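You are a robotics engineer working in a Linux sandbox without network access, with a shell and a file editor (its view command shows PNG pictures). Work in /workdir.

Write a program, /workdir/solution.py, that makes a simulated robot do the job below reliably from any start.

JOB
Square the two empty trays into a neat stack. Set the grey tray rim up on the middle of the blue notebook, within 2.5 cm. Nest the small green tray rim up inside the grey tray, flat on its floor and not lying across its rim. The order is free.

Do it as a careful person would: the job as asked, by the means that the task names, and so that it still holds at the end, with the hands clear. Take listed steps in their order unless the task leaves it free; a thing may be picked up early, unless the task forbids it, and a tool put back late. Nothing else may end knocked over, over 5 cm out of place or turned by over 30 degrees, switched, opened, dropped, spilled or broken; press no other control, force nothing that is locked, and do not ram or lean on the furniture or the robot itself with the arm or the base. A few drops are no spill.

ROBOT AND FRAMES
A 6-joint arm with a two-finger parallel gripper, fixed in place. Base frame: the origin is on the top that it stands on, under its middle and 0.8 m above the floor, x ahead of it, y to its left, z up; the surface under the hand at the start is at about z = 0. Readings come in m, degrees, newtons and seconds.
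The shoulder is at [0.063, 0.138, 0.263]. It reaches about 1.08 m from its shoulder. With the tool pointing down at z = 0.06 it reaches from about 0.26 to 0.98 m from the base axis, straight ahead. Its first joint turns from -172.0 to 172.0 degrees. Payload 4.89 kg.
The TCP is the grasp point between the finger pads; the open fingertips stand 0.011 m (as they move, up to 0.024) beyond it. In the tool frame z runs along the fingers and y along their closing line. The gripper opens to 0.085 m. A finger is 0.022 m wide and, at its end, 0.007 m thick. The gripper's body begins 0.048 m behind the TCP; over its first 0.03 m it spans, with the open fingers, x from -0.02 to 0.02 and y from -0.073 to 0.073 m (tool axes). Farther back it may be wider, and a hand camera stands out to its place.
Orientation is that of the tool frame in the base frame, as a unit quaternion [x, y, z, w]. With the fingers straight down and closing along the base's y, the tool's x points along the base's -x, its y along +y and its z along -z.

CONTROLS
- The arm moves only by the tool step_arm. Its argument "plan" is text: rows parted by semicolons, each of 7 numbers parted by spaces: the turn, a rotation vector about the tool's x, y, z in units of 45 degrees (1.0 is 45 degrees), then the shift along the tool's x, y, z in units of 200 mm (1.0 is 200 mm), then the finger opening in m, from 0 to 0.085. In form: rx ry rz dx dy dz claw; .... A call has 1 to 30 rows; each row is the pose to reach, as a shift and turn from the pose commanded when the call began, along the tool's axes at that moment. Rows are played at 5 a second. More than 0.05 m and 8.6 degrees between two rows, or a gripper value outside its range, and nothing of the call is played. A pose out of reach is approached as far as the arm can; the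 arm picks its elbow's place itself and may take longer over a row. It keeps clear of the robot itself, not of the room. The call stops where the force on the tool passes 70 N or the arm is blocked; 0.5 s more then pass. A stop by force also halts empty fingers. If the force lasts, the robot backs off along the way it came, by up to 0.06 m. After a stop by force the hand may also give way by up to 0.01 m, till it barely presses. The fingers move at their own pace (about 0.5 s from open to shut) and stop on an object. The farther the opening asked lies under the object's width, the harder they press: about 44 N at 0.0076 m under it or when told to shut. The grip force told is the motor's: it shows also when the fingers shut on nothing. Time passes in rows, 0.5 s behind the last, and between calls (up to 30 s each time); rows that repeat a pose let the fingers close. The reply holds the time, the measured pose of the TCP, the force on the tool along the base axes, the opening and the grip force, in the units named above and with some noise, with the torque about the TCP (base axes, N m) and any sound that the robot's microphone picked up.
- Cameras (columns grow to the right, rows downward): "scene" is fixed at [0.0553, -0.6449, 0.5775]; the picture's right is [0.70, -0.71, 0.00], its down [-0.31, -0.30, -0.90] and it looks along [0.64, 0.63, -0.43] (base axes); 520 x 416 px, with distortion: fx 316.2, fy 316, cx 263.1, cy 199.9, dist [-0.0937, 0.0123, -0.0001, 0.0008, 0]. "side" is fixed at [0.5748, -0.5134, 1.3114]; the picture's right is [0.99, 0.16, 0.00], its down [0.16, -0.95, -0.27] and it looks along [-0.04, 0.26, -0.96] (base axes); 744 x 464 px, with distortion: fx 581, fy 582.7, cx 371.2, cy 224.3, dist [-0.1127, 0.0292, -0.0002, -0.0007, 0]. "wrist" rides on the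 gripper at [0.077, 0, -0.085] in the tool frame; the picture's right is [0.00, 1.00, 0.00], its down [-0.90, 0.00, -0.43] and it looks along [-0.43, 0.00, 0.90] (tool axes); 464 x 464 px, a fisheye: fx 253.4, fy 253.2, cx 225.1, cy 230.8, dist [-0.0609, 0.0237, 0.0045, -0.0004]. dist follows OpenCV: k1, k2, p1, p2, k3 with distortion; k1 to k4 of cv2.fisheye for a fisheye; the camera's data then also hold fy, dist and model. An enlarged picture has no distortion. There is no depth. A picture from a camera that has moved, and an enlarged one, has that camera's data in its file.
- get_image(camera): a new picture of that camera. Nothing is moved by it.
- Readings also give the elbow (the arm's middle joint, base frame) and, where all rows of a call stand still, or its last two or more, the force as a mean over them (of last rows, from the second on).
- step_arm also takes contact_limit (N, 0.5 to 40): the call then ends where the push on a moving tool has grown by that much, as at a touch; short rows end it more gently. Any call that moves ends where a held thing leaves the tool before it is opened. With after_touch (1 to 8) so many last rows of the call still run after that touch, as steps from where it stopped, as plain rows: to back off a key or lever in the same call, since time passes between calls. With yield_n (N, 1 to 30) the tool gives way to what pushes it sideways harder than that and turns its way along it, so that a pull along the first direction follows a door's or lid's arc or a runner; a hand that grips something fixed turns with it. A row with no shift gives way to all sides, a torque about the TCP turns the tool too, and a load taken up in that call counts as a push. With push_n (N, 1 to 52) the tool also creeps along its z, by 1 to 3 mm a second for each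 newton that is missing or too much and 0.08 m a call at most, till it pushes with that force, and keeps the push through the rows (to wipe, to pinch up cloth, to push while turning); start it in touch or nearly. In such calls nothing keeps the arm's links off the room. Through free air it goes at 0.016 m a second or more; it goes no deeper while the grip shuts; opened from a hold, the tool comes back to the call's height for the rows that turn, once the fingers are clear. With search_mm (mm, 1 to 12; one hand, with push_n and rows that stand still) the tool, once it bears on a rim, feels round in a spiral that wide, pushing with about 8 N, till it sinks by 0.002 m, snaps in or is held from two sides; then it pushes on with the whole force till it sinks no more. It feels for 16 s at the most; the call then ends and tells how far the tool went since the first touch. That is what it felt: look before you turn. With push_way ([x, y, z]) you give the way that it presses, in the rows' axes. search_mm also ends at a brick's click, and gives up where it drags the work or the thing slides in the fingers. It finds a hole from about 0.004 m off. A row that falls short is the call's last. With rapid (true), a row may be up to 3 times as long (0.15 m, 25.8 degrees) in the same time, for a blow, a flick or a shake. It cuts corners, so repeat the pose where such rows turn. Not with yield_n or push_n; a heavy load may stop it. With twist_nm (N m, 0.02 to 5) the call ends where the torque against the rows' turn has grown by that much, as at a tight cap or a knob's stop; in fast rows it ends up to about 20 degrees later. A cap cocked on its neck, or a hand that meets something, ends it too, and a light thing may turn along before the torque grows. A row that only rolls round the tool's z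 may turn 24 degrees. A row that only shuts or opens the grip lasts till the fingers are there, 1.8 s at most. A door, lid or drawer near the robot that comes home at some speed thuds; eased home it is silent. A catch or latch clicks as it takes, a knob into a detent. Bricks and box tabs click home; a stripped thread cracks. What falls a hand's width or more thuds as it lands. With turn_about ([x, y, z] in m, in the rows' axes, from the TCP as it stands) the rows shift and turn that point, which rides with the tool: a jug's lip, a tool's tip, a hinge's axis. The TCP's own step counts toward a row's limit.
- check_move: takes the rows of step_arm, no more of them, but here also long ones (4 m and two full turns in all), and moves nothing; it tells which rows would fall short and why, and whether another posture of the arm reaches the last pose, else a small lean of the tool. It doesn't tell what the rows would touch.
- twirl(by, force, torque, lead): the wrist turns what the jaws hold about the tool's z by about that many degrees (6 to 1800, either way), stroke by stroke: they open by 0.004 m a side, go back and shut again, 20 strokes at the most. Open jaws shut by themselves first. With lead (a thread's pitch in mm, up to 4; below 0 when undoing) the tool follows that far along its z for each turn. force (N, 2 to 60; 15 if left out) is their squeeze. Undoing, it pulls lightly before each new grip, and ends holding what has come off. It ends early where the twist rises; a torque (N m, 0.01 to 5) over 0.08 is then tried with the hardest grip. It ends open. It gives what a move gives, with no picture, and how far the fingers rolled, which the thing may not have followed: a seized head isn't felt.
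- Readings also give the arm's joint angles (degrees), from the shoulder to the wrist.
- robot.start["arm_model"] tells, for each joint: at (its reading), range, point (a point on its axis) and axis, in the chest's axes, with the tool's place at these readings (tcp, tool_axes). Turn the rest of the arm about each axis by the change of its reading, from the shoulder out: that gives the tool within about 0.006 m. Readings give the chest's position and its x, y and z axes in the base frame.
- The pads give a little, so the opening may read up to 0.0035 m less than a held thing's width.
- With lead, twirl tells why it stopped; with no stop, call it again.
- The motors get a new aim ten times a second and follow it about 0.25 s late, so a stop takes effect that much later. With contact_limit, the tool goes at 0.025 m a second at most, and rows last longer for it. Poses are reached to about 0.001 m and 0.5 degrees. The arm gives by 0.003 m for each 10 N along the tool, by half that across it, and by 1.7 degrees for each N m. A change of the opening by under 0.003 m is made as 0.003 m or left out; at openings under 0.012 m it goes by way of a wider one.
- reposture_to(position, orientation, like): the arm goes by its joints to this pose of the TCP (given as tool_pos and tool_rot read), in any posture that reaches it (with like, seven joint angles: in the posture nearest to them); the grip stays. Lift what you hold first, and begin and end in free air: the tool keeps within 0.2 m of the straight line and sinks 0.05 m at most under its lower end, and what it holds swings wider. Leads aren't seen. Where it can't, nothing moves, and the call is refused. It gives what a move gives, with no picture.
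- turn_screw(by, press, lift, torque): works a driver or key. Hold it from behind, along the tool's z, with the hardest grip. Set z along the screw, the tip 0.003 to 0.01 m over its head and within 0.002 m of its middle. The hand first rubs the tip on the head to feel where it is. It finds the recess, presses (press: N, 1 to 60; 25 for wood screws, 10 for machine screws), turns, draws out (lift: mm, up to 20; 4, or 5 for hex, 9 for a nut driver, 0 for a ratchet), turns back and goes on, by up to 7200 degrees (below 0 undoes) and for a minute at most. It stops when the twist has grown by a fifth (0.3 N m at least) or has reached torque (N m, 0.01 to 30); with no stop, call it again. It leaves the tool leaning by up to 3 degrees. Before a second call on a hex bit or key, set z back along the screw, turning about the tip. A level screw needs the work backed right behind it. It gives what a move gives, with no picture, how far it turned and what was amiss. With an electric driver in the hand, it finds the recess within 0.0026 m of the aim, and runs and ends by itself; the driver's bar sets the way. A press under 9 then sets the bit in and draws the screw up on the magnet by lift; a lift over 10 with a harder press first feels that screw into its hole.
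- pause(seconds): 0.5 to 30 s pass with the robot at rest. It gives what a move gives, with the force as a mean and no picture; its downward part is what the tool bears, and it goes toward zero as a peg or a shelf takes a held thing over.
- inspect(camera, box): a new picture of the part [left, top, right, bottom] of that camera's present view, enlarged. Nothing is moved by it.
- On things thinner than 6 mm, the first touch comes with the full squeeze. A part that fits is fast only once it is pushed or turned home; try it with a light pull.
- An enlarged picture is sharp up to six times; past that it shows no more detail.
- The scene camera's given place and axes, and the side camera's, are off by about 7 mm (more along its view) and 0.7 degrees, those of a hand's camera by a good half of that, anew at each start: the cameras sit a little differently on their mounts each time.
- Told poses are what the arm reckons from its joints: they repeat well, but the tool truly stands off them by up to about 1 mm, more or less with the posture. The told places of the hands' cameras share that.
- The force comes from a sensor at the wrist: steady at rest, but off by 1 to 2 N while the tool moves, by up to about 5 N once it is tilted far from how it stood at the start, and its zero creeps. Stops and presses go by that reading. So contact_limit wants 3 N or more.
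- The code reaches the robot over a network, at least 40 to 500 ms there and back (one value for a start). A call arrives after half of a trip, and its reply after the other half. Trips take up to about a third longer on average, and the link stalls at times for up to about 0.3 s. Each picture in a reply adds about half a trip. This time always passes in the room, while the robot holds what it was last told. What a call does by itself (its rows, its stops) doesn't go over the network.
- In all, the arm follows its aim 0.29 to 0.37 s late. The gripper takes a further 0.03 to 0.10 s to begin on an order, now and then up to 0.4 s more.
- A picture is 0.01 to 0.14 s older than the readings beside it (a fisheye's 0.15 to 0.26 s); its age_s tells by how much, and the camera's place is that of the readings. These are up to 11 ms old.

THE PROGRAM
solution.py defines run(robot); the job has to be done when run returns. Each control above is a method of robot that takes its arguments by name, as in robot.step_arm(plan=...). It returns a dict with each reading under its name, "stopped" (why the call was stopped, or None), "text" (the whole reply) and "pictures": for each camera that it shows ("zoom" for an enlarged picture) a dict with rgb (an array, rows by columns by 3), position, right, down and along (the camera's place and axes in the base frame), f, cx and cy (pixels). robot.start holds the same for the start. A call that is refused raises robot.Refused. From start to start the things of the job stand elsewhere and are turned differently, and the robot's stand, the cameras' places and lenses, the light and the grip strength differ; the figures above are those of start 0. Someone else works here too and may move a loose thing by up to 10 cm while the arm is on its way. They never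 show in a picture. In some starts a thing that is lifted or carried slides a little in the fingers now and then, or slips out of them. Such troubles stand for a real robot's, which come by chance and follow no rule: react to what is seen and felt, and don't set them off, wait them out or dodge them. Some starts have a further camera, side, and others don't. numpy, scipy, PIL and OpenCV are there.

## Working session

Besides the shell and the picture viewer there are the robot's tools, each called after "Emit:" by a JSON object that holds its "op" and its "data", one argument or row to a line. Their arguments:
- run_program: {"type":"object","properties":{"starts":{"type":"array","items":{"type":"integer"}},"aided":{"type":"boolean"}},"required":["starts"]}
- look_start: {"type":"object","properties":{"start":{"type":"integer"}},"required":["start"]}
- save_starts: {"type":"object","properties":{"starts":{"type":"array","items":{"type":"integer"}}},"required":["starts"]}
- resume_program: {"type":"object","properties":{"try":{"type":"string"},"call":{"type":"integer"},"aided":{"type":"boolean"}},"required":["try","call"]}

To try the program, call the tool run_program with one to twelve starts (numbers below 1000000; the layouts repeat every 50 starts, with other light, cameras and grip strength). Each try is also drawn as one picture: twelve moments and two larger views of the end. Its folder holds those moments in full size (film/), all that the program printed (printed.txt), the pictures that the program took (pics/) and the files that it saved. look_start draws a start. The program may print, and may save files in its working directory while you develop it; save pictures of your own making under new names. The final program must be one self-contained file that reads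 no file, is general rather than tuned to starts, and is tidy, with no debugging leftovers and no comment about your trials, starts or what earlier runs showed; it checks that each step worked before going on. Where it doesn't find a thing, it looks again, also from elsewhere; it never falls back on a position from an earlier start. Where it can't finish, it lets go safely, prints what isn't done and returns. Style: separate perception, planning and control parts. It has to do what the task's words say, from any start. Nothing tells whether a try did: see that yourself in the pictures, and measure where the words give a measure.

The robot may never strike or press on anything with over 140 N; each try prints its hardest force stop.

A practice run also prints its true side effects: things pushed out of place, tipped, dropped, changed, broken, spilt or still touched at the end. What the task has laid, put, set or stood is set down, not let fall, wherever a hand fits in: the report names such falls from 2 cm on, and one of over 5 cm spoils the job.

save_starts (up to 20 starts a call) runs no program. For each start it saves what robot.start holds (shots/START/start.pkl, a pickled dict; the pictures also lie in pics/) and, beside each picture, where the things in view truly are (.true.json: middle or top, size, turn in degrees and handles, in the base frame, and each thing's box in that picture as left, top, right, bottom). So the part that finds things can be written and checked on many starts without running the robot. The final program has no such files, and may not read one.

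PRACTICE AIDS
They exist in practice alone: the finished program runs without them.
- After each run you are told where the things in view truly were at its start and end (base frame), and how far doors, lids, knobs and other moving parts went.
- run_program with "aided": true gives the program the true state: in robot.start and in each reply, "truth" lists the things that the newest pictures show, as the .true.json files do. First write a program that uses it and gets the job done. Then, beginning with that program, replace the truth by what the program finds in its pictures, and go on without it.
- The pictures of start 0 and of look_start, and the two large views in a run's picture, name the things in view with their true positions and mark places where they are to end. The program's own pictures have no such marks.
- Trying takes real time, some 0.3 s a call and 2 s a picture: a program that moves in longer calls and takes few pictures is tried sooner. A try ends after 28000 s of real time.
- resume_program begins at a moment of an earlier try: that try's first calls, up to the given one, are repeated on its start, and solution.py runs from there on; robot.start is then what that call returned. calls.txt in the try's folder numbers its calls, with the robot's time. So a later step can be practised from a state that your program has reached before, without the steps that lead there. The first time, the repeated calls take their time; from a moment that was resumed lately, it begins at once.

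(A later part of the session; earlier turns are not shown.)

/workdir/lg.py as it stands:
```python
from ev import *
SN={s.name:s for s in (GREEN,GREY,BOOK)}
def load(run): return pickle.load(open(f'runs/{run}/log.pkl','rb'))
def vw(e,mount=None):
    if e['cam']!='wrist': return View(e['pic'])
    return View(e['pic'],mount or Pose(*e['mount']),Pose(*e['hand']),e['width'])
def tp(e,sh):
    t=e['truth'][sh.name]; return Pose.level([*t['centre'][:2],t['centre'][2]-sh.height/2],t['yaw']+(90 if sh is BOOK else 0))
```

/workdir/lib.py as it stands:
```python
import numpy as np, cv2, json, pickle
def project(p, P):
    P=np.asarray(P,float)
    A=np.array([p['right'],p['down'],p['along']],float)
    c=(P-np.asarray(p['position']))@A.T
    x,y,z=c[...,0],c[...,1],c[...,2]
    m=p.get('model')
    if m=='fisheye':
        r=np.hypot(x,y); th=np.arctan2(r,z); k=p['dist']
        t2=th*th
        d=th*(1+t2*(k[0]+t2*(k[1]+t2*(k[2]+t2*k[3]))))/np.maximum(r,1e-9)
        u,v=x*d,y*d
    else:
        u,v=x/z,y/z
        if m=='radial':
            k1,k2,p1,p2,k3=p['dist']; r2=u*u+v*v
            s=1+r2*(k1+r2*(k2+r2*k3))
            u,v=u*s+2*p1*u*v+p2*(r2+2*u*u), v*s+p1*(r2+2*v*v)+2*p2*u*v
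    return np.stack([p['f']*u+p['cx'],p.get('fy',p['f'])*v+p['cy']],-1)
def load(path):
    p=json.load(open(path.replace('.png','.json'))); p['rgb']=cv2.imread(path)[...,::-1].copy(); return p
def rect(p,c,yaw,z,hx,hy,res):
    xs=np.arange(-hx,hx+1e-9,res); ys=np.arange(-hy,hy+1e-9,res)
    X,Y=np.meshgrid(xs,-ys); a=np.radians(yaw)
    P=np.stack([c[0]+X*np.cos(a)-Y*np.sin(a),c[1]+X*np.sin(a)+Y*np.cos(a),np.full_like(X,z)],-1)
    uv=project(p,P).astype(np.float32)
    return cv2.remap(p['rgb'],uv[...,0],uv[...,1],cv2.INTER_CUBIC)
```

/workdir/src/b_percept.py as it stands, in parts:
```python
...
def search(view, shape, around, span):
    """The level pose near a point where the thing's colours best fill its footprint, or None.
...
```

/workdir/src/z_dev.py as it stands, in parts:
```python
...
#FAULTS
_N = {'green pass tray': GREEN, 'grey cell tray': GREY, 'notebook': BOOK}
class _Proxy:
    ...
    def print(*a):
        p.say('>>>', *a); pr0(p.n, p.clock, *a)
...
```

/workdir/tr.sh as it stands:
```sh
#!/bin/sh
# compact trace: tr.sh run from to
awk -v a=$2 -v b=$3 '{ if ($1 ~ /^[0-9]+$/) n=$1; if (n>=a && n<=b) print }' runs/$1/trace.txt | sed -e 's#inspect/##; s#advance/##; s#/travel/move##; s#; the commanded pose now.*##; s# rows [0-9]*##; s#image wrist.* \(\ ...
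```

```bash
cd /workdir && ./tr.sh 018_start58 38 106 260
```

```text
38 pic #12
    held green tray [ 401.2 -216.4   24.6] yaw 69.9 tilt 0.3 s1.00 n48  ERR [ 0.9 -0.9 -1.4] -0.1 in hand [  0.6  49.  -31.7] tilt 0.4
39 85.2 nest/nest/lower/move [0.3849, -0.2632, 0.056] yaw -20.2 tilt 0.7 j6 -37.2 F [0.2, -0.5, -0.6] w 0.0027 17.6  
40 87.8 nest/nest/lower/feel [0.3843, -0.2626, 0.0336] yaw -20.1 tilt 0.6 j6 -37.3 F [-1.0, -0.9, 0.8] w 0.0027 17.5 stopped in row 8: the force on the tool changed by as much as was asked
      truth green tray [0.4, -0.217, 0.011] 70.0 0
41 89.4 release/set_opening [0.3844, -0.2626, 0.0336] yaw -20.1 tilt 0.6 j6 -37.3 F [-0.9, -1.0, 0.0] w 0.0127 0.1  
      truth grey tray [0.399, -0.223, 0.008] 70.0 0
      truth green tray [0.4, -0.219, 0.011] 70.0 0
42 91.3 release/rise/move [0.3842, -0.2623, 0.0734] yaw -20.1 tilt 0.6 j6 -37.3 F [-0.3, -0.9, -0.2] w 0.0127 0.1  
43 93.0 set_opening [0.3842, -0.2623, 0.0733] yaw -20.1 tilt 0.6 j6 -37.3 F [-0.3, -0.6, -0.4] w 0.018 0.0  
44 95.0 locate/_measure/look_from [0.4587, -0.2376, 0.074] yaw -20.1 tilt 0.1 j6 -27.4 F [-0.3, -1.1, -0.2] w 0.018 0.0  
45 pic #13
    seen green tray [ 400.4 -219.2    3.7] yaw 69.8 tilt 0.0 s0.91 n71  ERR [-0.  -0.5 -0.3] -0.2
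46 97.9 locate/_measure/look_from [0.4563, -0.2399, 0.0846] yaw -20.1 tilt 0.1 j6 -27.8 F [0.3, -0.9, -0.1] w 0.018 0.0  
47 pic #14
    seen grey tray [ 3.994e+02 -2.232e+02 -1.000e-01] yaw 69.9 tilt 0.0 s1.00 n78  ERR [-0.1 -0.4 -0.1] -0.1
48 image scene locate/_spot/_likely_places/_hints #15
49 104.7 locate/_spot/look_from [0.8085, -0.2257, 0.3985] yaw -17.1 tilt 0.2 j6 -9.6 F [-0.6, -1.4, 0.0] w 0.018 0.1  
50 pic #16
    seen notebook [ 8.599e+02 -2.444e+02 -1.000e-01] yaw 19.5 tilt 0.0 s1.00 n90  ERR [-0.9 -2.3 -0.6] 0.5
51 110.3 locate/_measure/look_from [0.8857, -0.1998, 0.2082] yaw 43.0 tilt 0.6 j6 -65.6 F [0.2, -0.7, 0.2] w 0.018 0.0 stopped in row 17: the arm was blocked; the commanded pose is now the measured one 
>>> Setback: the arm was stopped on its way.
52 114.7 locate/_measure/look_from [0.4573, -0.2024, 0.08] yaw 12.9 tilt 0.6 j6 -57.1 F [0.1, -0.5, 0.5] w 0.018 0.1  
53 pic #17
    seen green tray [ 400.4 -218.8    3.8] yaw 69.7 tilt 0.0 s0.94 n73  ERR [ 0.3 -0.3 -0.2] -0.3
54 117.4 locate/_measure/look_from [0.4582, -0.2094, 0.0853] yaw 12.9 tilt 0.6 j6 -57.7 F [0.2, -0.2, -0.7] w 0.018 0.0  
55 pic #18
    seen grey tray [ 3.994e+02 -2.230e+02 -1.000e-01] yaw 69.9 tilt 0.0 s1.00 n78  ERR [ 0.1 -0.4 -0.1] -0.1
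56 123.0 locate/_measure/look_from [0.8891, -0.2205, 0.1608] yaw 41.8 tilt 1.1 j6 -65.6 F [0.6, 0.2, -0.1] w 0.018 0.1 stopped in row 16: the arm was blocked; the commanded pose is now the measured one 
>>> Setback: the arm was stopped on its way.
57 127.3 locate/_measure/look_from [0.4588, -0.206, 0.0756] yaw 11.7 tilt 0.3 j6 -56.3 F [0.0, -0.6, -0.4] w 0.018 0.1  
58 pic #19
    seen green tray [ 400.3 -219.     3.8] yaw 69.7 tilt 0.0 s0.92 n72  ERR [ 0.1 -0.3 -0.2] -0.3
59 130.1 locate/_measure/look_from [0.4586, -0.2107, 0.0855] yaw 11.7 tilt 0.3 j6 -56.8 F [-0.5, -0.7, -0.6] w 0.018 0.0  
60 pic #20
    seen grey tray [ 3.994e+02 -2.229e+02 -1.000e-01] yaw 69.9 tilt 0.0 s1.00 n78  ERR [ 0.2 -0.3 -0.1] -0.1
61 136.0 locate/_measure/look_from [0.8898, -0.2183, 0.1668] yaw 40.9 tilt 0.2 j6 -64.5 F [0.0, 0.0, -0.1] w 0.018 0.0 stopped in row 16: the arm was blocked; the commanded pose is now the measured one 
>>> Setback: the arm was stopped on its way.
62 140.2 locate/_measure/look_from [0.4594, -0.1994, 0.0752] yaw 10.8 tilt 0.1 j6 -54.7 F [1.0, -0.3, 1.0] w 0.018 0.2  
63 pic #21
    seen green tray [ 400.4 -219.     3.6] yaw 69.8 tilt 0.0 s0.94 n73  ERR [ 0.2 -0.4 -0.4] -0.2
64 143.5 locate/_measure/look_from [0.456, -0.2421, 0.0854] yaw -19.1 tilt 0.2 j6 -29.2 F [0.9, -0.6, 0.2] w 0.018 0.0  
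65 pic #22
    seen grey tray [ 3.995e+02 -2.229e+02 -1.000e-01] yaw 69.8 tilt 0.0 s1.00 n78  ERR [ 0.3 -0.5 -0.1] -0.2
66 148.5 locate/_measure/look_from [0.8714, -0.3036, 0.1597] yaw -79.3 tilt 0.2 j6 49.9 F [-0.4, 0.0, -0.3] w 0.018 0.1  
67 pic #23
    seen notebook [ 8.613e+02 -2.446e+02 -2.000e-01] yaw 19.5 tilt 0.0 s1.00 n90  ERR [ 0.4 -2.9 -0.7] 0.5
68 check 21 every row is in reach
69 154.4 pick/pick [0.3994, -0.2225, 0.0535] yaw -110.1 tilt 0.1 j6 57.6 F [0.1, -0.7, -0.2] w 0.018 0.0  
70 156.2 pick/pick/set_opening [0.3995, -0.2226, 0.0535] yaw -110.1 tilt 0.1 j6 57.6 F [-0.1, -0.6, 0.0] w 0.0853 0.0  
71 pic #24
72 159.8 pick/pick/feel [0.3995, -0.2234, 0.0192] yaw -110.1 tilt 0.1 j6 57.5 F [0.0, -1.0, 0.2] w 0.0853 0.1  
73 161.4 pick/pick/set_opening [0.3996, -0.2235, 0.0195] yaw -110.1 tilt 0.1 j6 57.5 F [0.2, -0.7, 2.5] w 0.08 17.2  
74 pic #25
    held grey tray [ 400.2 -223.2   -0.5] yaw 69.9 tilt 0.1 s1.00 n42  ERR [-0.1 -0.2 -0.5] -0.1 in hand [ -0.5   0.5 -20. ] tilt 0.1
75 163.9 pick/pick/rise/move [0.3992, -0.223, 0.0511] yaw -110.1 tilt 0.1 j6 57.5 F [0.1, -0.7, -2.0] w 0.08 17.2  
      truth grey tray [0.399, -0.223, 0.04] 70.0 0
      truth green tray [0.4, -0.219, 0.043] 70.0 0
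76 169.0 stand_on_notebook/stand_on_notebook/view_support/hover/move [0.8617, -0.2447, 0.0519] yaw 19.6 tilt 0.3 j6 -45.8 F [-0.3, -0.3, -1.8] w 0.08 16.9  
      truth grey tray [0.862, -0.245, 0.04] -160.0 0
      truth green tray [0.858, -0.247, 0.043] -161.0 0
77 170.4 stand_on_notebook/stand_on_notebook/view_support/hover/move [0.861, -0.2446, 0.052] yaw 19.5 tilt 0.5 j6 -45.7 F [0.0, -0.4, -1.3] w 0.08 17.3  
78 pic #26
    held grey tray [ 860.5 -244.8   32.2] yaw -160.4 tilt 0.2 s1.00 n37  ERR [ 0.4 -0.3  0.2] -0.4 in hand [ -0.6  -0.  -19.8] tilt 0.3
    seen notebook [ 8.616e+02 -2.446e+02 -2.000e-01] yaw 19.5 tilt 0.0 s1.00 n48  ERR [ 0.7 -3.  -0.7] 0.5
79 172.8 stand_on_notebook/stand_on_notebook/lower/move [0.8624, -0.2447, 0.0517] yaw 19.5 tilt 0.5 j6 -45.7 F [0.2, -0.6, -1.0] w 0.08 17.7  
      truth green tray [0.859, -0.247, 0.043] -161.0 0
80 175.5 stand_on_notebook/stand_on_notebook/lower/feel [0.8624, -0.2446, 0.0327] yaw 19.6 tilt 0.2 j6 -45.7 F [1.1, -1.7, 1.2] w 0.08 17.3 stopped in row 8: the force on the tool changed by as much as was asked
      truth grey tray [0.862, -0.245, 0.021] -160.0 0
      truth green tray [0.859, -0.247, 0.024] -161.0 0
81 177.1 release/set_opening [0.8624, -0.2446, 0.0327] yaw 19.6 tilt 0.2 j6 -45.7 F [0.7, -1.9, 0.3] w 0.0853 0.1  
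82 179.1 release/rise/move [0.8622, -0.2448, 0.0727] yaw 19.6 tilt 0.2 j6 -45.7 F [-0.2, -0.4, -0.7] w 0.0853 0.0  
83 180.9 set_opening [0.8622, -0.2448, 0.0726] yaw 19.6 tilt 0.2 j6 -45.7 F [0.1, -0.3, -0.9] w 0.018 0.0  
84 183.4 locate/_measure/look_from [0.9001, -0.2033, 0.0895] yaw 49.3 tilt 0.1 j6 -71.8 F [0.1, -0.9, -0.1] w 0.018 0.2  
85 pic #27
    seen green tray [ 858.8 -247.    17.4] yaw -160.8 tilt 0.0 s1.00 n78  ERR [ 0.2 -0.   0.4] 0.2
86 185.9 locate/_measure/look_from [0.8994, -0.2032, 0.0919] yaw 48.9 tilt 0.4 j6 -71.5 F [0.4, -2.3, -1.1] w 0.018 0.1 stopped in row 4: the arm was blocked (upper arm on something outside); the commanded pose is now the measured one 
>>> Setback: the arm was stopped on its way.
87 187.7 back_out/rise/move [0.8985, -0.2075, 0.1195] yaw 48.6 tilt 0.6 j6 -71.5 F [0.3, -0.9, -0.8] w 0.0185 0.1  
88 189.2 locate/_measure/look_from [0.8968, -0.2076, 0.1185] yaw 48.4 tilt 0.8 j6 -71.4 F [0.6, -0.4, -0.1] w 0.018 0.0 stopped in row 3: the arm was blocked (upper arm on something outside); the commanded pose is now the measured one 
>>> Setback: the arm was stopped on its way.
89 190.9 back_out/rise/move [0.8962, -0.2097, 0.1469] yaw 48.3 tilt 0.9 j6 -71.3 F [0.3, -0.8, -0.5] w 0.0185 0.1  
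90 192.5 locate/_measure/look_from [0.8964, -0.2098, 0.142] yaw 47.6 tilt 0.6 j6 -70.8 F [0.4, -1.8, -1.0] w 0.018 0.1 stopped in row 4: the arm was blocked (upper arm on something outside); the commanded pose is now the measured one 
>>> Setback: the arm was stopped on its way.
91 194.3 back_out/rise/move [0.8964, -0.2106, 0.1717] yaw 47.6 tilt 0.6 j6 -70.8 F [0.0, -0.8, -0.5] w 0.0185 0.0  
92 196.7 locate/_measure/look_from [0.8964, -0.2219, 0.1731] yaw 47.3 tilt 0.5 j6 -71.1 F [0.3, -0.5, 0.6] w 0.018 0.1 stopped in row 4: the arm was blocked (upper arm on something outside); the commanded pose is now the measured one 
>>> Setback: the arm was stopped on its way.
93 199.1 locate/_measure/look_from [0.8984, -0.2229, 0.1762] yaw 47.2 tilt 0.4 j6 -71.0 F [0.8, -0.3, 0.0] w 0.018 0.0 stopped in row 4: the arm was blocked (upper arm on something outside); the commanded pose is now the measured one 
>>> Setback: the arm was stopped on its way.
94 201.6 locate/_measure/look_from [0.8984, -0.2232, 0.1655] yaw 46.7 tilt 0.2 j6 -70.6 F [-0.1, 0.1, 0.0] w 0.018 0.0 stopped in row 5: the arm was blocked (upper arm on something outside); the commanded pose is now the measured one 
>>> Setback: the arm was stopped on its way.
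95 204.4 locate/_measure/look_from [0.8995, -0.2232, 0.1527] yaw 46.3 tilt 0.2 j6 -70.1 F [0.8, -0.5, 0.4] w 0.018 0.1 stopped in row 5: the arm was blocked; the commanded pose is now the measured one 
>>> Setback: the arm was stopped on its way.
96 206.2 back_out/rise/move [0.8995, -0.2231, 0.1828] yaw 46.3 tilt 0.1 j6 -70.1 F [0.9, -0.9, -0.6] w 0.0185 0.0  
97 208.6 locate/_measure/look_from [0.9009, -0.2238, 0.1845] yaw 46.3 tilt 0.3 j6 -70.1 F [0.0, -0.1, 0.2] w 0.018 0.0 stopped in row 4: the arm was blocked (upper arm on something outside); the commanded pose is now the measured one 
>>> Setback: the arm was stopped on its way.
98 210.9 locate/_measure/look_from [0.9013, -0.2236, 0.1867] yaw 46.3 tilt 0.2 j6 -70.1 F [0.0, -0.1, -0.4] w 0.018 0.0 stopped in row 4: the arm was blocked (upper arm on something outside); the commanded pose is now the measured one 
>>> Setback: the arm was stopped on its way.
99 213.5 locate/_measure/look_from [0.899, -0.2221, 0.171] yaw 45.9 tilt 0.4 j6 -69.7 F [0.1, -1.0, -0.9] w 0.018 0.0 stopped in row 5: the arm was blocked (upper arm on something outside); the commanded pose is now the measured one 
>>> Setback: the arm was stopped on its way.
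100 216.1 locate/_measure/look_from [0.8995, -0.2223, 0.16] yaw 45.5 tilt 0.4 j6 -69.4 F [0.2, -0.2, -0.7] w 0.018 0.1 stopped in row 5: the arm was blocked; the commanded pose is now the measured one 
>>> Setback: the arm was stopped on its way.
101 218.5 locate/_measure/look_from [0.9013, -0.2226, 0.1624] yaw 45.5 tilt 0.4 j6 -69.4 F [0.4, -0.2, -0.3] w 0.018 0.0 stopped in row 4: the arm was blocked (upper arm on something outside); the commanded pose is now the measured one 
>>> Setback: the arm was stopped on its way.
102 221.1 locate/_measure/look_from [0.9, -0.2217, 0.1446] yaw 45.2 tilt 0.4 j6 -69.0 F [0.0, -0.6, -0.2] w 0.018 0.0 stopped in row 5: the arm was blocked (upper arm on something outside); the commanded pose is now the measured one 
>>> Setback: the arm was stopped on its way.
103 222.9 back_out/rise/move [0.9, -0.2216, 0.1746] yaw 45.2 tilt 0.4 j6 -69.0 F [0.3, -0.9, -0.2] w 0.0185 0.0  
104 225.2 locate/_measure/look_from [0.9011, -0.2228, 0.1773] yaw 45.0 tilt 0.3 j6 -68.9 F [0.7, -0.9, -0.5] w 0.018 0.0 stopped in row 4: the arm was blocked (upper arm on something outside); the commanded pose is now the measured one 
>>> Setback: the arm was stopped on its way.
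105 227.6 locate/_measure/look_from [0.9023, -0.2241, 0.1798] yaw 45.0 tilt 0.3 j6 -68.9 F [-0.6, -0.6, 0.1] w 0.018 0.1 stopped in row 4: the arm was blocked (upper arm on something outside); the commanded pose is now the measured one 
>>> Setback: the arm was stopped on its way.
106 229.1 withdraw/move [0.9023, -0.2242, 0.1798] yaw 45.0 tilt 0.3 j6 -68.9 F [-0.3, -0.3, 0.0] w 0.018 0.0  
>>> Not done: the green tray is not seen flat inside the grey tray.
>>> Not done: the grey tray is not seen on the middle of the notebook.
```

View /workdir/runs/018_start58/film.png

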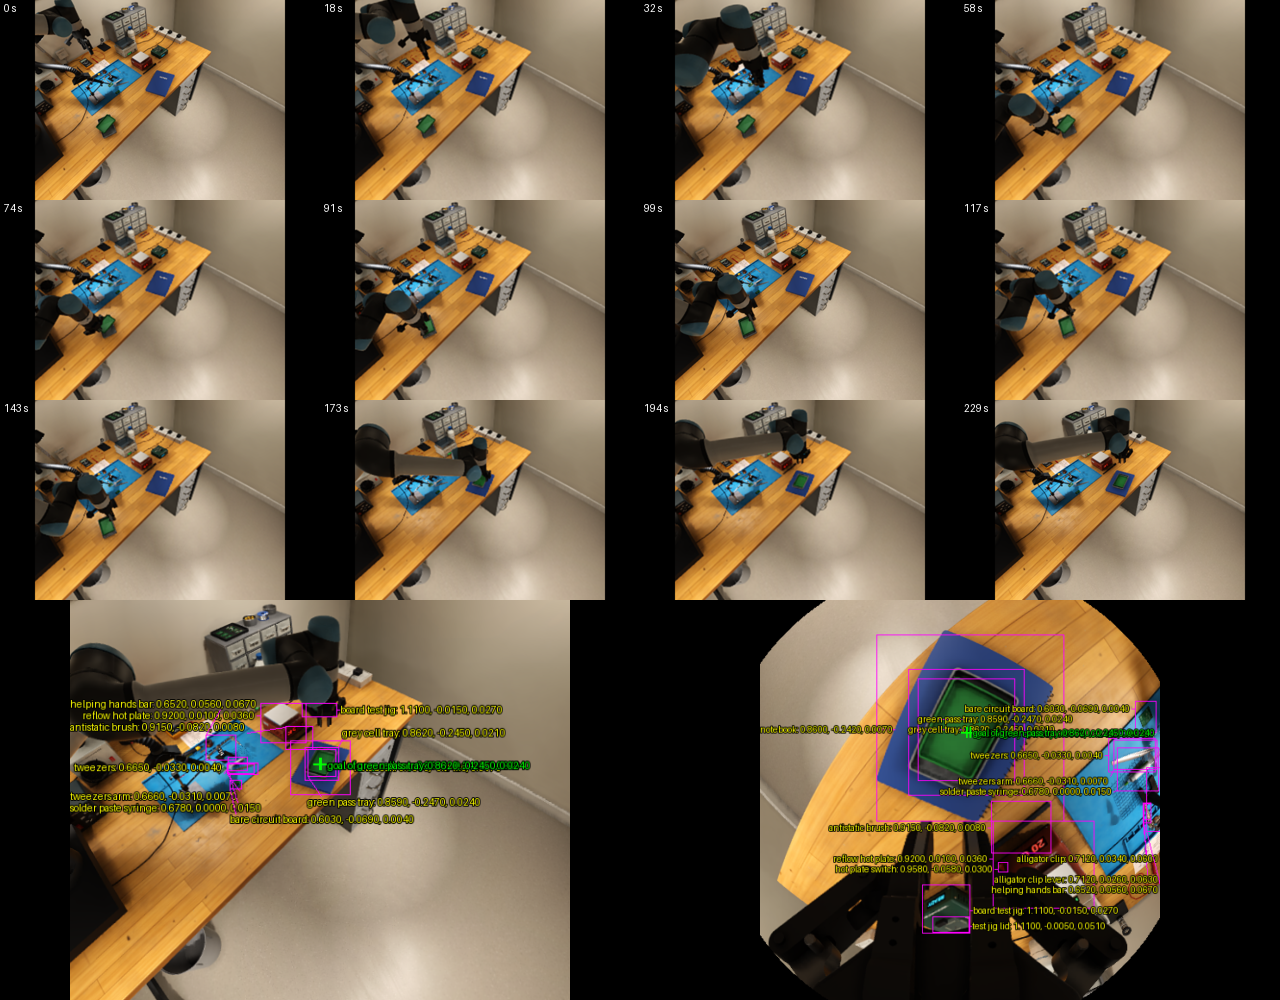

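```bash
cd /workdir && grep -l "blocked" runs/*/trace.txt; grep -h "stopped in row" runs/018*/trace.txt | grep -v "changed by as much" | grep -v blocked | cut -c1-250; for f in $(grep -l blocked runs/*/trace.txt); do echo $f; grep blocked $f | head -2 | cut -c1-230; done; ls runs/018_start58 runs/018_start58/pics | head -60; python3 - <<'E'
import pickle
s=pickle.load(open('/workdir/shots/8/start.pkl','rb'))
print(s.keys()); print(s['arm_model']); print(s['elbow'], s['joint angles'], s['tool_pos'])
E
```

```text
runs/018_start58/trace.txt
52 74.2 advance/pick/pick/rise/move rows 4 [0.3489, -0.2196, 0.0513] yaw -110.1 tilt 0.2 j6 51.4 F [0.7, -0.5, 0.3] w 0.0736 1.1 stopped in row 4: the held thing left the tool; the commanded pose is now the measured one 
61 106.6 advance/stand_on_notebook/stand_on_notebook/view_support/hover/move rows 17 [0.6657, -0.2541, 0.0509] yaw -65.9 tilt 0.2 j6 31.3 F [0.1, -0.2, 0.8] w 0.0725 0.1 stopped in row 14: the held thing left the tool; the commanded pose is now the m
runs/018_start58/trace.txt
51 110.3 inspect/locate/_measure/look_from/travel/move rows 17 [0.8857, -0.1998, 0.2082] yaw 43.0 tilt 0.6 j6 -65.6 F [0.2, -0.7, 0.2] w 0.018 0.0 stopped in row 17: the arm was blocked; the commanded pose is now the measured one 
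56 123.0 inspect/locate/_measure/look_from/travel/move rows 16 [0.8891, -0.2205, 0.1608] yaw 41.8 tilt 1.1 j6 -65.6 F [0.6, 0.2, -0.1] w 0.018 0.1 stopped in row 16: the arm was blocked; the commanded pose is now the measured one 
runs/018_start58:
calls.txt
film
film.png
log.pkl
pics
printed.txt
solution.py
trace.txt

runs/018_start58/pics:
000_scene.json
000_scene.png
000_side.json
000_side.png
000_wrist.json
000_wrist.png
002_scene.json
002_scene.png
017_wrist.json
017_wrist.png
020_wrist.json
020_wrist.png
022_wrist.json
022_wrist.png
025_wrist.json
025_wrist.png
027_wrist.json
027_wrist.png
030_wrist.json
030_wrist.png
032_wrist.json
032_wrist.png
035_wrist.json
035_wrist.png
039_wrist.json
039_wrist.png
043_wrist.json
043_wrist.png
047_wrist.json
047_wrist.png
049_wrist.json
049_wrist.png
058_wrist.json
058_wrist.png
061_wrist.json
061_wrist.png
062_scene.json
062_scene.png
065_wrist.json
065_wrist.png
069_wrist.json
069_wrist.png
072_wrist.json
072_wrist.png
076_wrist.json
076_wrist.png
078_wrist.json
078_wrist.png
082_wrist.json
dict_keys(['stopped', 'text', 'clock', 'tool_pos', 'tool_rot', 'wrist_force', 'moment', 'width', 'grasp_force', 'joint angles', 'elbow', 'chest position', 'chest axes', 'pictures', 'arm_model'])
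{'at': [-58.97, 3.19, 0.0, 110.6, 113.77, 90.03, -59.0], 'range': [[-170.0, 170.0], [-95.0, 112.0], [0.0, 0.0], [2.0, 164.0], [-66.0, 273.0], [-170.0, 170.0], [-175.0, 175.0]], 'point': [[0.06, 0.0, 0.0], [0.1782, 0.0711, 0.0], [0.1782, 0.0711, 0.0], [0.0782, -0.0166, 0.4244], [0.2631, -0.324, 0.2663], [0.3719, -0.2585, 0.2663], [0.4234, -0.3442, 0.1662]], 'axis': [[0.0, 0.0, 1.0], [0.8569, 0.5155, 0.0], [0.0, 0.0, 0.0], [0.8569, 0.5155, 0.0], [-0.8569, -0.5155, 0.0], [-0.5155, 0.8569, 0.0003], [-0.0006, 0.0, -1.0]], 'slides': [False, False, False, False, False, False, False], 'tcp': [0.4233, -0.3442, 0.0242], 'tool_axes': [[-1.0, -0.0005, 0.0006], [-0.0005, 1.0, 0.0], [-0.0006, 0.0, -1.0]]}
[0.0781, -0.0169, 0.687] [-59.0, 3.2, 0.0, 110.6, 113.8, 90.0, -59.0] [0.4233, -0.3441, 0.2871]
```

```bash
cd /workdir && sed -n '51p;56p;61p;86p;88p;92p' runs/018_start58/calls.txt | cut -c1-400; ls shots/0/pics shots/8/pics; cat t15.py | head -50
```

```text
51 110.3 s step_arm
56 123.0 s step_arm
61 136.0 s step_arm
86 185.9 s step_arm
88 189.2 s step_arm
92 196.7 s step_arm
shots/0/pics:
000_scene.json
000_scene.png
000_scene.true.json
000_side.json
000_side.png
000_side.true.json
000_wrist.json
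000_wrist.png
000_wrist.true.json

shots/8/pics:
000_scene.json
000_scene.png
000_scene.true.json
000_side.json
000_side.png
000_side.true.json
000_wrist.json
000_wrist.png
000_wrist.true.json
from lg import *
import os
ims=[]
for run in sorted(os.listdir('runs')):
    if run<'008' or not os.path.exists(f'runs/{run}/log.pkl'): continue
    o=''
    for k,e in enumerate(load(run)):
        if e['tag'].endswith('nest/nest/look_past_load/look') or e['tag'].endswith('advance/nest/look_past_load/look'):
            v=vw(e); hand=Pose(*e['hand']); g=Pose(*e['load'][1:]); v.hide((hand@g.inverse()).apply(box(GREEN)))
            p=Pose(*e['known']['grey tray']); s=fit(v,GREY,p,FLAT); ed=find_edges(v,GREY,s.pose,3)
            o+=' [vis %d ok %d d%.1f a%.1f]'%(ed.visible,s.agreeing,apart(s.pose,p)*1000,wrap(s.pose.yaw-p.yaw))
            if run in('016_start22','016_start25','014_start27') and k<45 and len(ims)<6 and (not ims or run!='016_start22' or k in(21,33,34,35)): ims.append(draw(v,[(GREY,s.pose)],1.2))
    print(run,o)
mont(ims,3,'view/a.png')
```

```bash
cd /workdir && python3 - <<'E'
import cv2,numpy as np
a=cv2.imread('runs/018_start58/pics/000_side.png'); b=cv2.imread('runs/018_start58/pics/000_scene.png')
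a=cv2.resize(a,None,fx=1.6,fy=1.6,interpolation=cv2.INTER_CUBIC); b=cv2.resize(b,None,fx=a.shape[1]/b.shape[1],fy=a.shape[1]/b.shape[1],interpolation=cv2.INTER_CUBIC)
cv2.imwrite('view/a.png',np.vstack([a,b[:600]]))
E
ls runs/018_start58/film
```

```text
00_0s.png
01_18s.png
02_32s.png
03_58s.png
04_74s.png
05_91s.png
06_99s.png
07_117s.png
08_143s.png
09_173s.png
10_194s.png
11_229s.png
```

View /workdir/view/a.png

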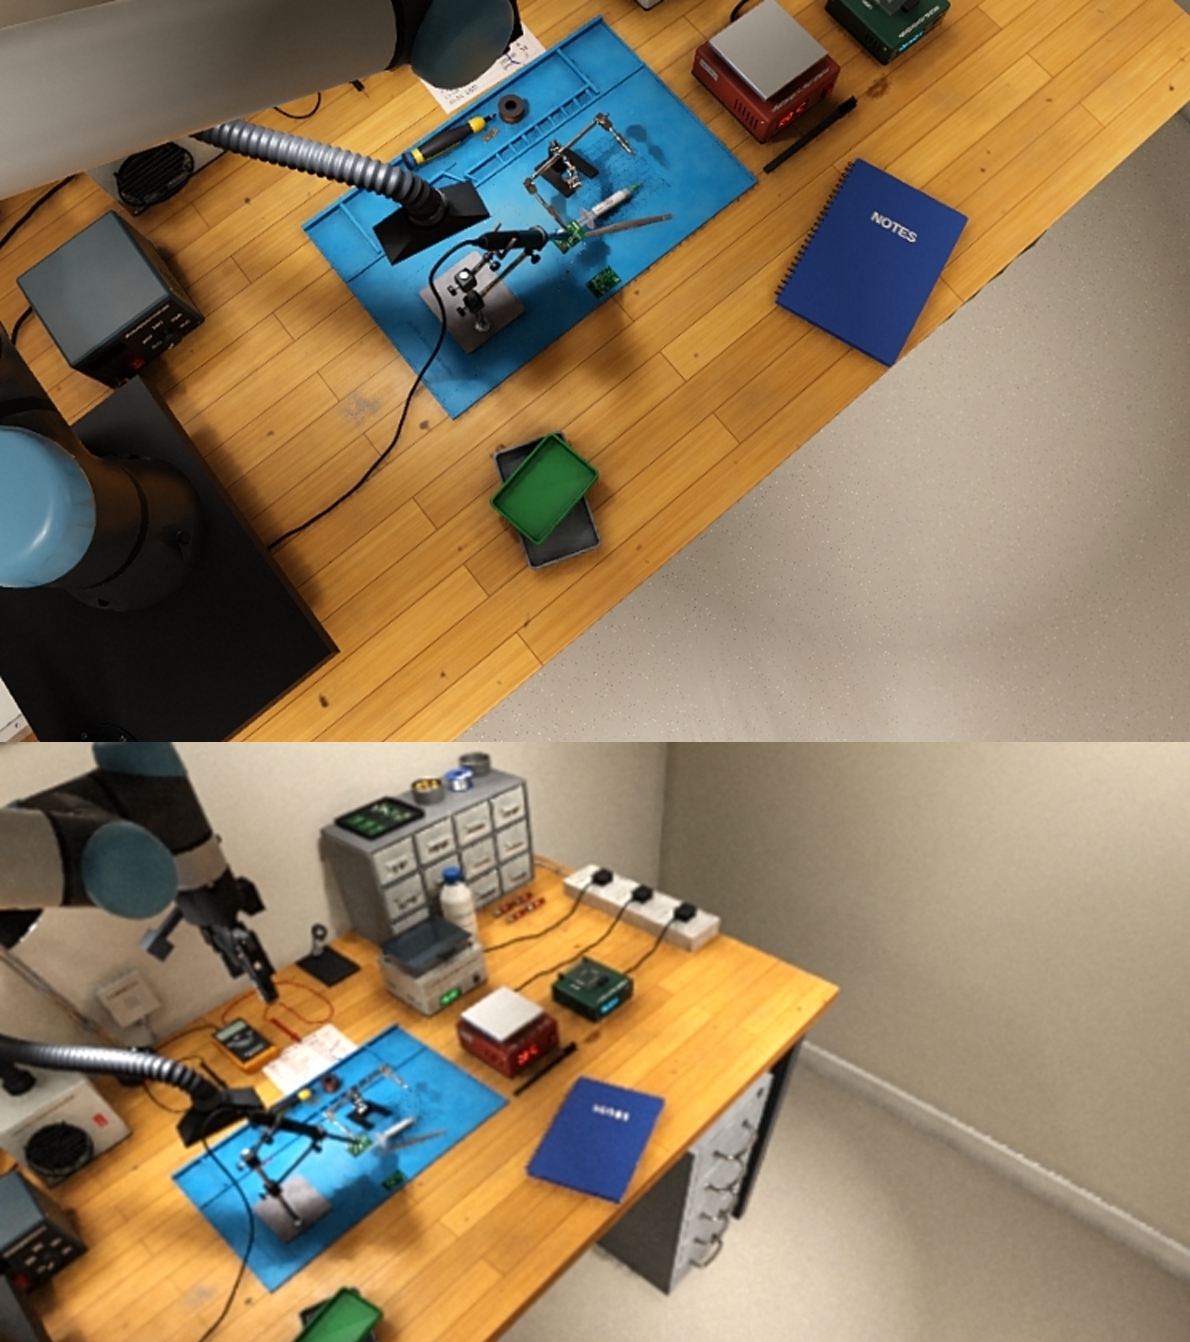

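```bash
cd /workdir && cat > arm.py <<'E'
import numpy as np
def links(tcp):
    x,y,z=tcp[0]-0.06,tcp[1],tcp[2]
    r=np.hypot(x,y); j=np.arctan2(y,x)-np.arcsin(0.134/r)
    a=np.sqrt(r*r-0.134**2)-0.1; dz=z+0.242-0.263; d=np.hypot(a,dz)
    e=np.arctan2(dz,a)+np.arccos(np.clip((0.425**2+d*d-0.392**2)/(2*0.425*d),-1,1))
    f=np.array([np.cos(j),np.sin(j),0]); l=np.array([-np.sin(j),np.cos(j),0]); o=np.array([0.06,0,0.263])
    el=o+0.425*(np.cos(e)*f+np.array([0,0,np.sin(e)]))
    return np.degrees(j),np.degrees(e),o,el,l
E
python3 - <<'E'
from arm import *
import re,cv2
from lib import *
for line in open('runs/018_start58/trace.txt'):
    if 'blocked' in line:
        p=eval(re.search(r'\[.*?\]',line).group()); j,e,o,el,l=links(p); print(line.split()[0],p,'j1 %.1f elev %.1f'%(j,e),(el+0.138*l).round(3))
ims=[]
for f in ['runs/018_start58/film/06_99s.png','runs/018_start58/film/09_173s.png','runs/018_start58/film/10_194s.png','runs/018_start58/film/11_229s.png']:
    a=cv2.imread(f); print(a.shape); ims.append(cv2.resize(a[:200,:260],None,fx=2.4,fy=2.4,interpolation=cv2.INTER_CUBIC))
cv2.imwrite('view/a.png',np.vstack([np.hstack(ims[:2]),np.hstack(ims[2:])]))
E
```

```text
51 [0.8857, -0.1998, 0.2082] j1 -22.7 elev 34.4 [ 0.437 -0.008  0.503]
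56 [0.8891, -0.2205, 0.1608] j1 -23.9 elev 31.2 [ 0.448 -0.021  0.483]
61 [0.8898, -0.2183, 0.1668] j1 -23.7 elev 31.4 [ 0.448 -0.02   0.484]
86 [0.8994, -0.2032, 0.0919] j1 -22.5 elev 26.6 [ 0.464 -0.018  0.454]
88 [0.8968, -0.2076, 0.1185] j1 -22.9 elev 28.4 [ 0.458 -0.018  0.465]
90 [0.8964, -0.2098, 0.142] j1 -23.0 elev 29.5 [ 0.454 -0.018  0.472]
92 [0.8964, -0.2219, 0.1731] j1 -23.8 elev 30.1 [ 0.452 -0.022  0.476]
93 [0.8984, -0.2229, 0.1762] j1 -23.8 elev 29.7 [ 0.453 -0.022  0.474]
94 [0.8984, -0.2232, 0.1655] j1 -23.8 elev 29.4 [ 0.455 -0.023  0.471]
95 [0.8995, -0.2232, 0.1527] j1 -23.8 elev 28.7 [ 0.457 -0.024  0.467]
97 [0.9009, -0.2238, 0.1845] j1 -23.8 elev 29.4 [ 0.455 -0.023  0.471]
98 [0.9013, -0.2236, 0.1867] j1 -23.7 elev 29.3 [ 0.455 -0.023  0.471]
99 [0.899, -0.2221, 0.171] j1 -23.7 elev 29.5 [ 0.454 -0.022  0.472]
100 [0.8995, -0.2223, 0.16] j1 -23.7 elev 29.0 [ 0.456 -0.023  0.469]
101 [0.9013, -0.2226, 0.1624] j1 -23.7 elev 28.7 [ 0.457 -0.023  0.467]
102 [0.9, -0.2217, 0.1446] j1 -23.7 elev 28.3 [ 0.458 -0.024  0.465]
104 [0.9011, -0.2228, 0.1773] j1 -23.7 elev 29.2 [ 0.455 -0.023  0.47 ]
105 [0.9023, -0.2241, 0.1798] j1 -23.7 elev 28.9 [ 0.456 -0.023  0.468]
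(400, 640, 3)
(400, 640, 3)
(400, 640, 3)
(400, 640, 3)
```

View /workdir/view/a.png

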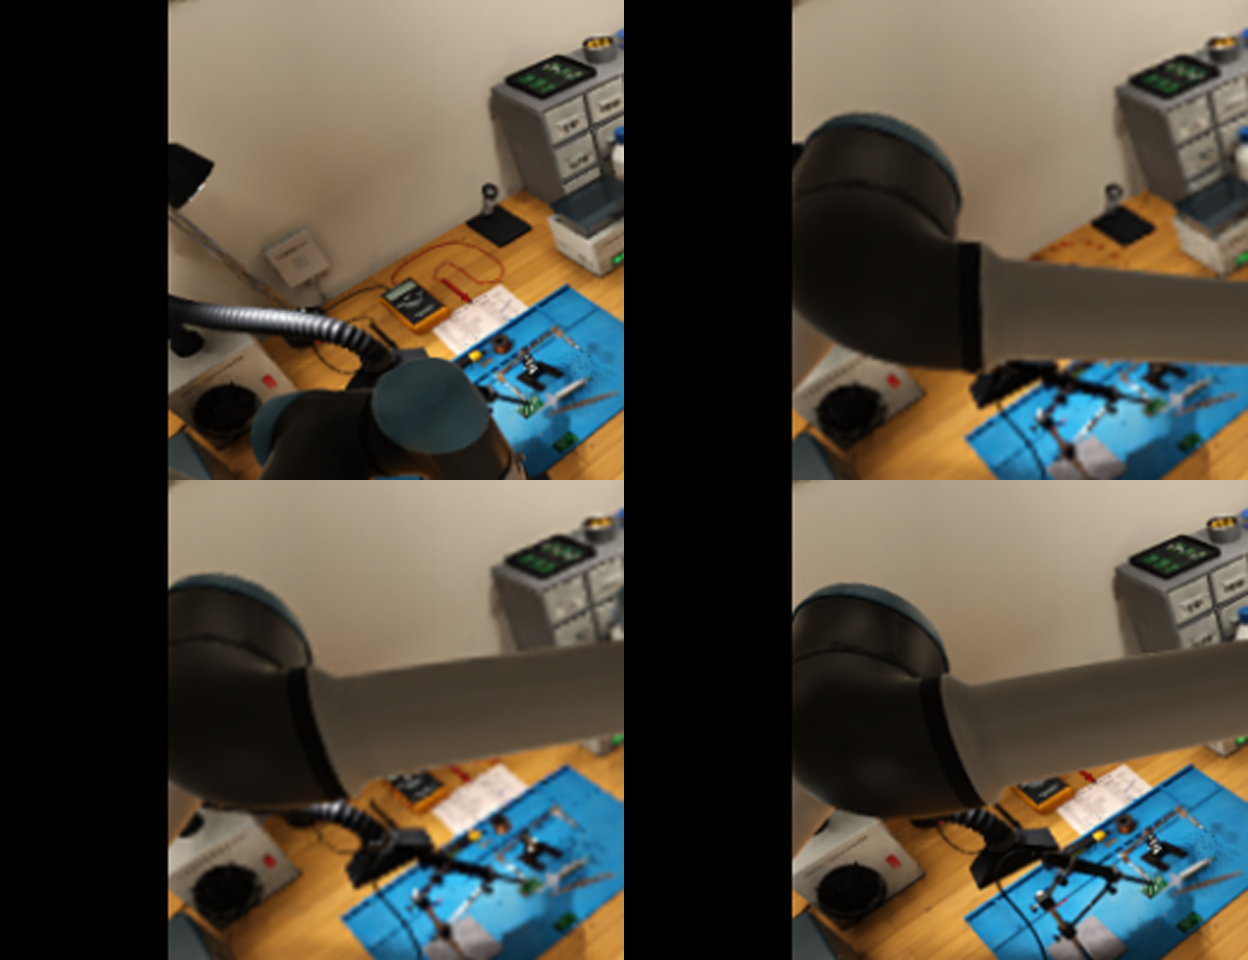

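```bash
cd /workdir && cat > t17.py <<'E'
from lib import *
import glob
ims=[]
for s in range(30):
    T={}
    for f in glob.glob(f'shots/{s}/pics/*.true.json'):
        for t in json.load(open(f))['things']: T[t['name']]=t
    gx=T['grey cell tray']['centre'][0]
    for cam in('scene','side'):
        f=f'shots/{s}/pics/000_{cam}.png'
        if not glob.glob(f): continue
        p=load(f); L=np.array([gx+0.04,0.14,0.47]); uv=project(p,L); H,W=p['rgb'].shape[:2]
        d=np.linalg.norm(L-p['position'])
        if 10<uv[0]<W-10 and 10<uv[1]<H-10 and (L-p['position'])@np.array(p['along'])>0.6*d:
            R=0.16*p['f']/d; M=np.array([[100/R,0,100-uv[0]*100/R],[0,100/R,100-uv[1]*100/R]])
            im=cv2.warpAffine(p['rgb'],M,(200,200),flags=cv2.INTER_CUBIC)[...,::-1].copy()
            cv2.circle(im,(100,100),int(100*0.05/0.16),(0,0,255),1); cv2.putText(im,f'{s} {cam} {gx}',(2,12),0,0.4,(0,255,0))
            ims.append(im); print(s,cam,np.round(p['position'],2),end='; ')
while len(ims)%6: ims.append(ims[0]*0)
cv2.imwrite('view/a.png',np.vstack([np.hstack(ims[i:i+6]) for i in range(0,len(ims),6)]))
E
python3 t17.py
```

```text
0 scene [ 0.06 -0.64  0.58]; 1 scene [ 0.22 -0.64  0.58]; 2 scene [ 0.06 -0.5   0.58]; 4 scene [ 0.05 -0.49  0.58]; 5 scene [ 0.4  -0.64  0.58]; 5 side [ 0.76 -0.32  0.93]; 7 scene [ 0.4  -0.65  0.58]; 9 scene [ 0.05 -0.5   0.58]; 10 side [ 0.5  -0.22  0.96]; 12 side [ 0.67 -0.03  0.97]; 13 scene [ 0.22 -0.64  0.74]; 16 scene [ 0.22 -0.64  0.58]; 17 side [ 0.79 -0.33  0.99]; 18 scene [ 0.05 -0.64  0.58]; 19 side [0.55 0.03 0.95]; 21 scene [ 0.06 -0.5   0.58]; 23 scene [ 0.4  -0.49  0.58]; 24 side [ 0.77 -0.09  1.  ]; 25 scene [ 0.05 -0.64  0.58]; 25 side [ 0.77 -0.29  0.9 ]; 26 scene [ 0.06 -0.65  0.58]; 27 scene [ 0.4  -0.64  0.58]; 27 side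 [0.86 0.01 0.99]; 
```

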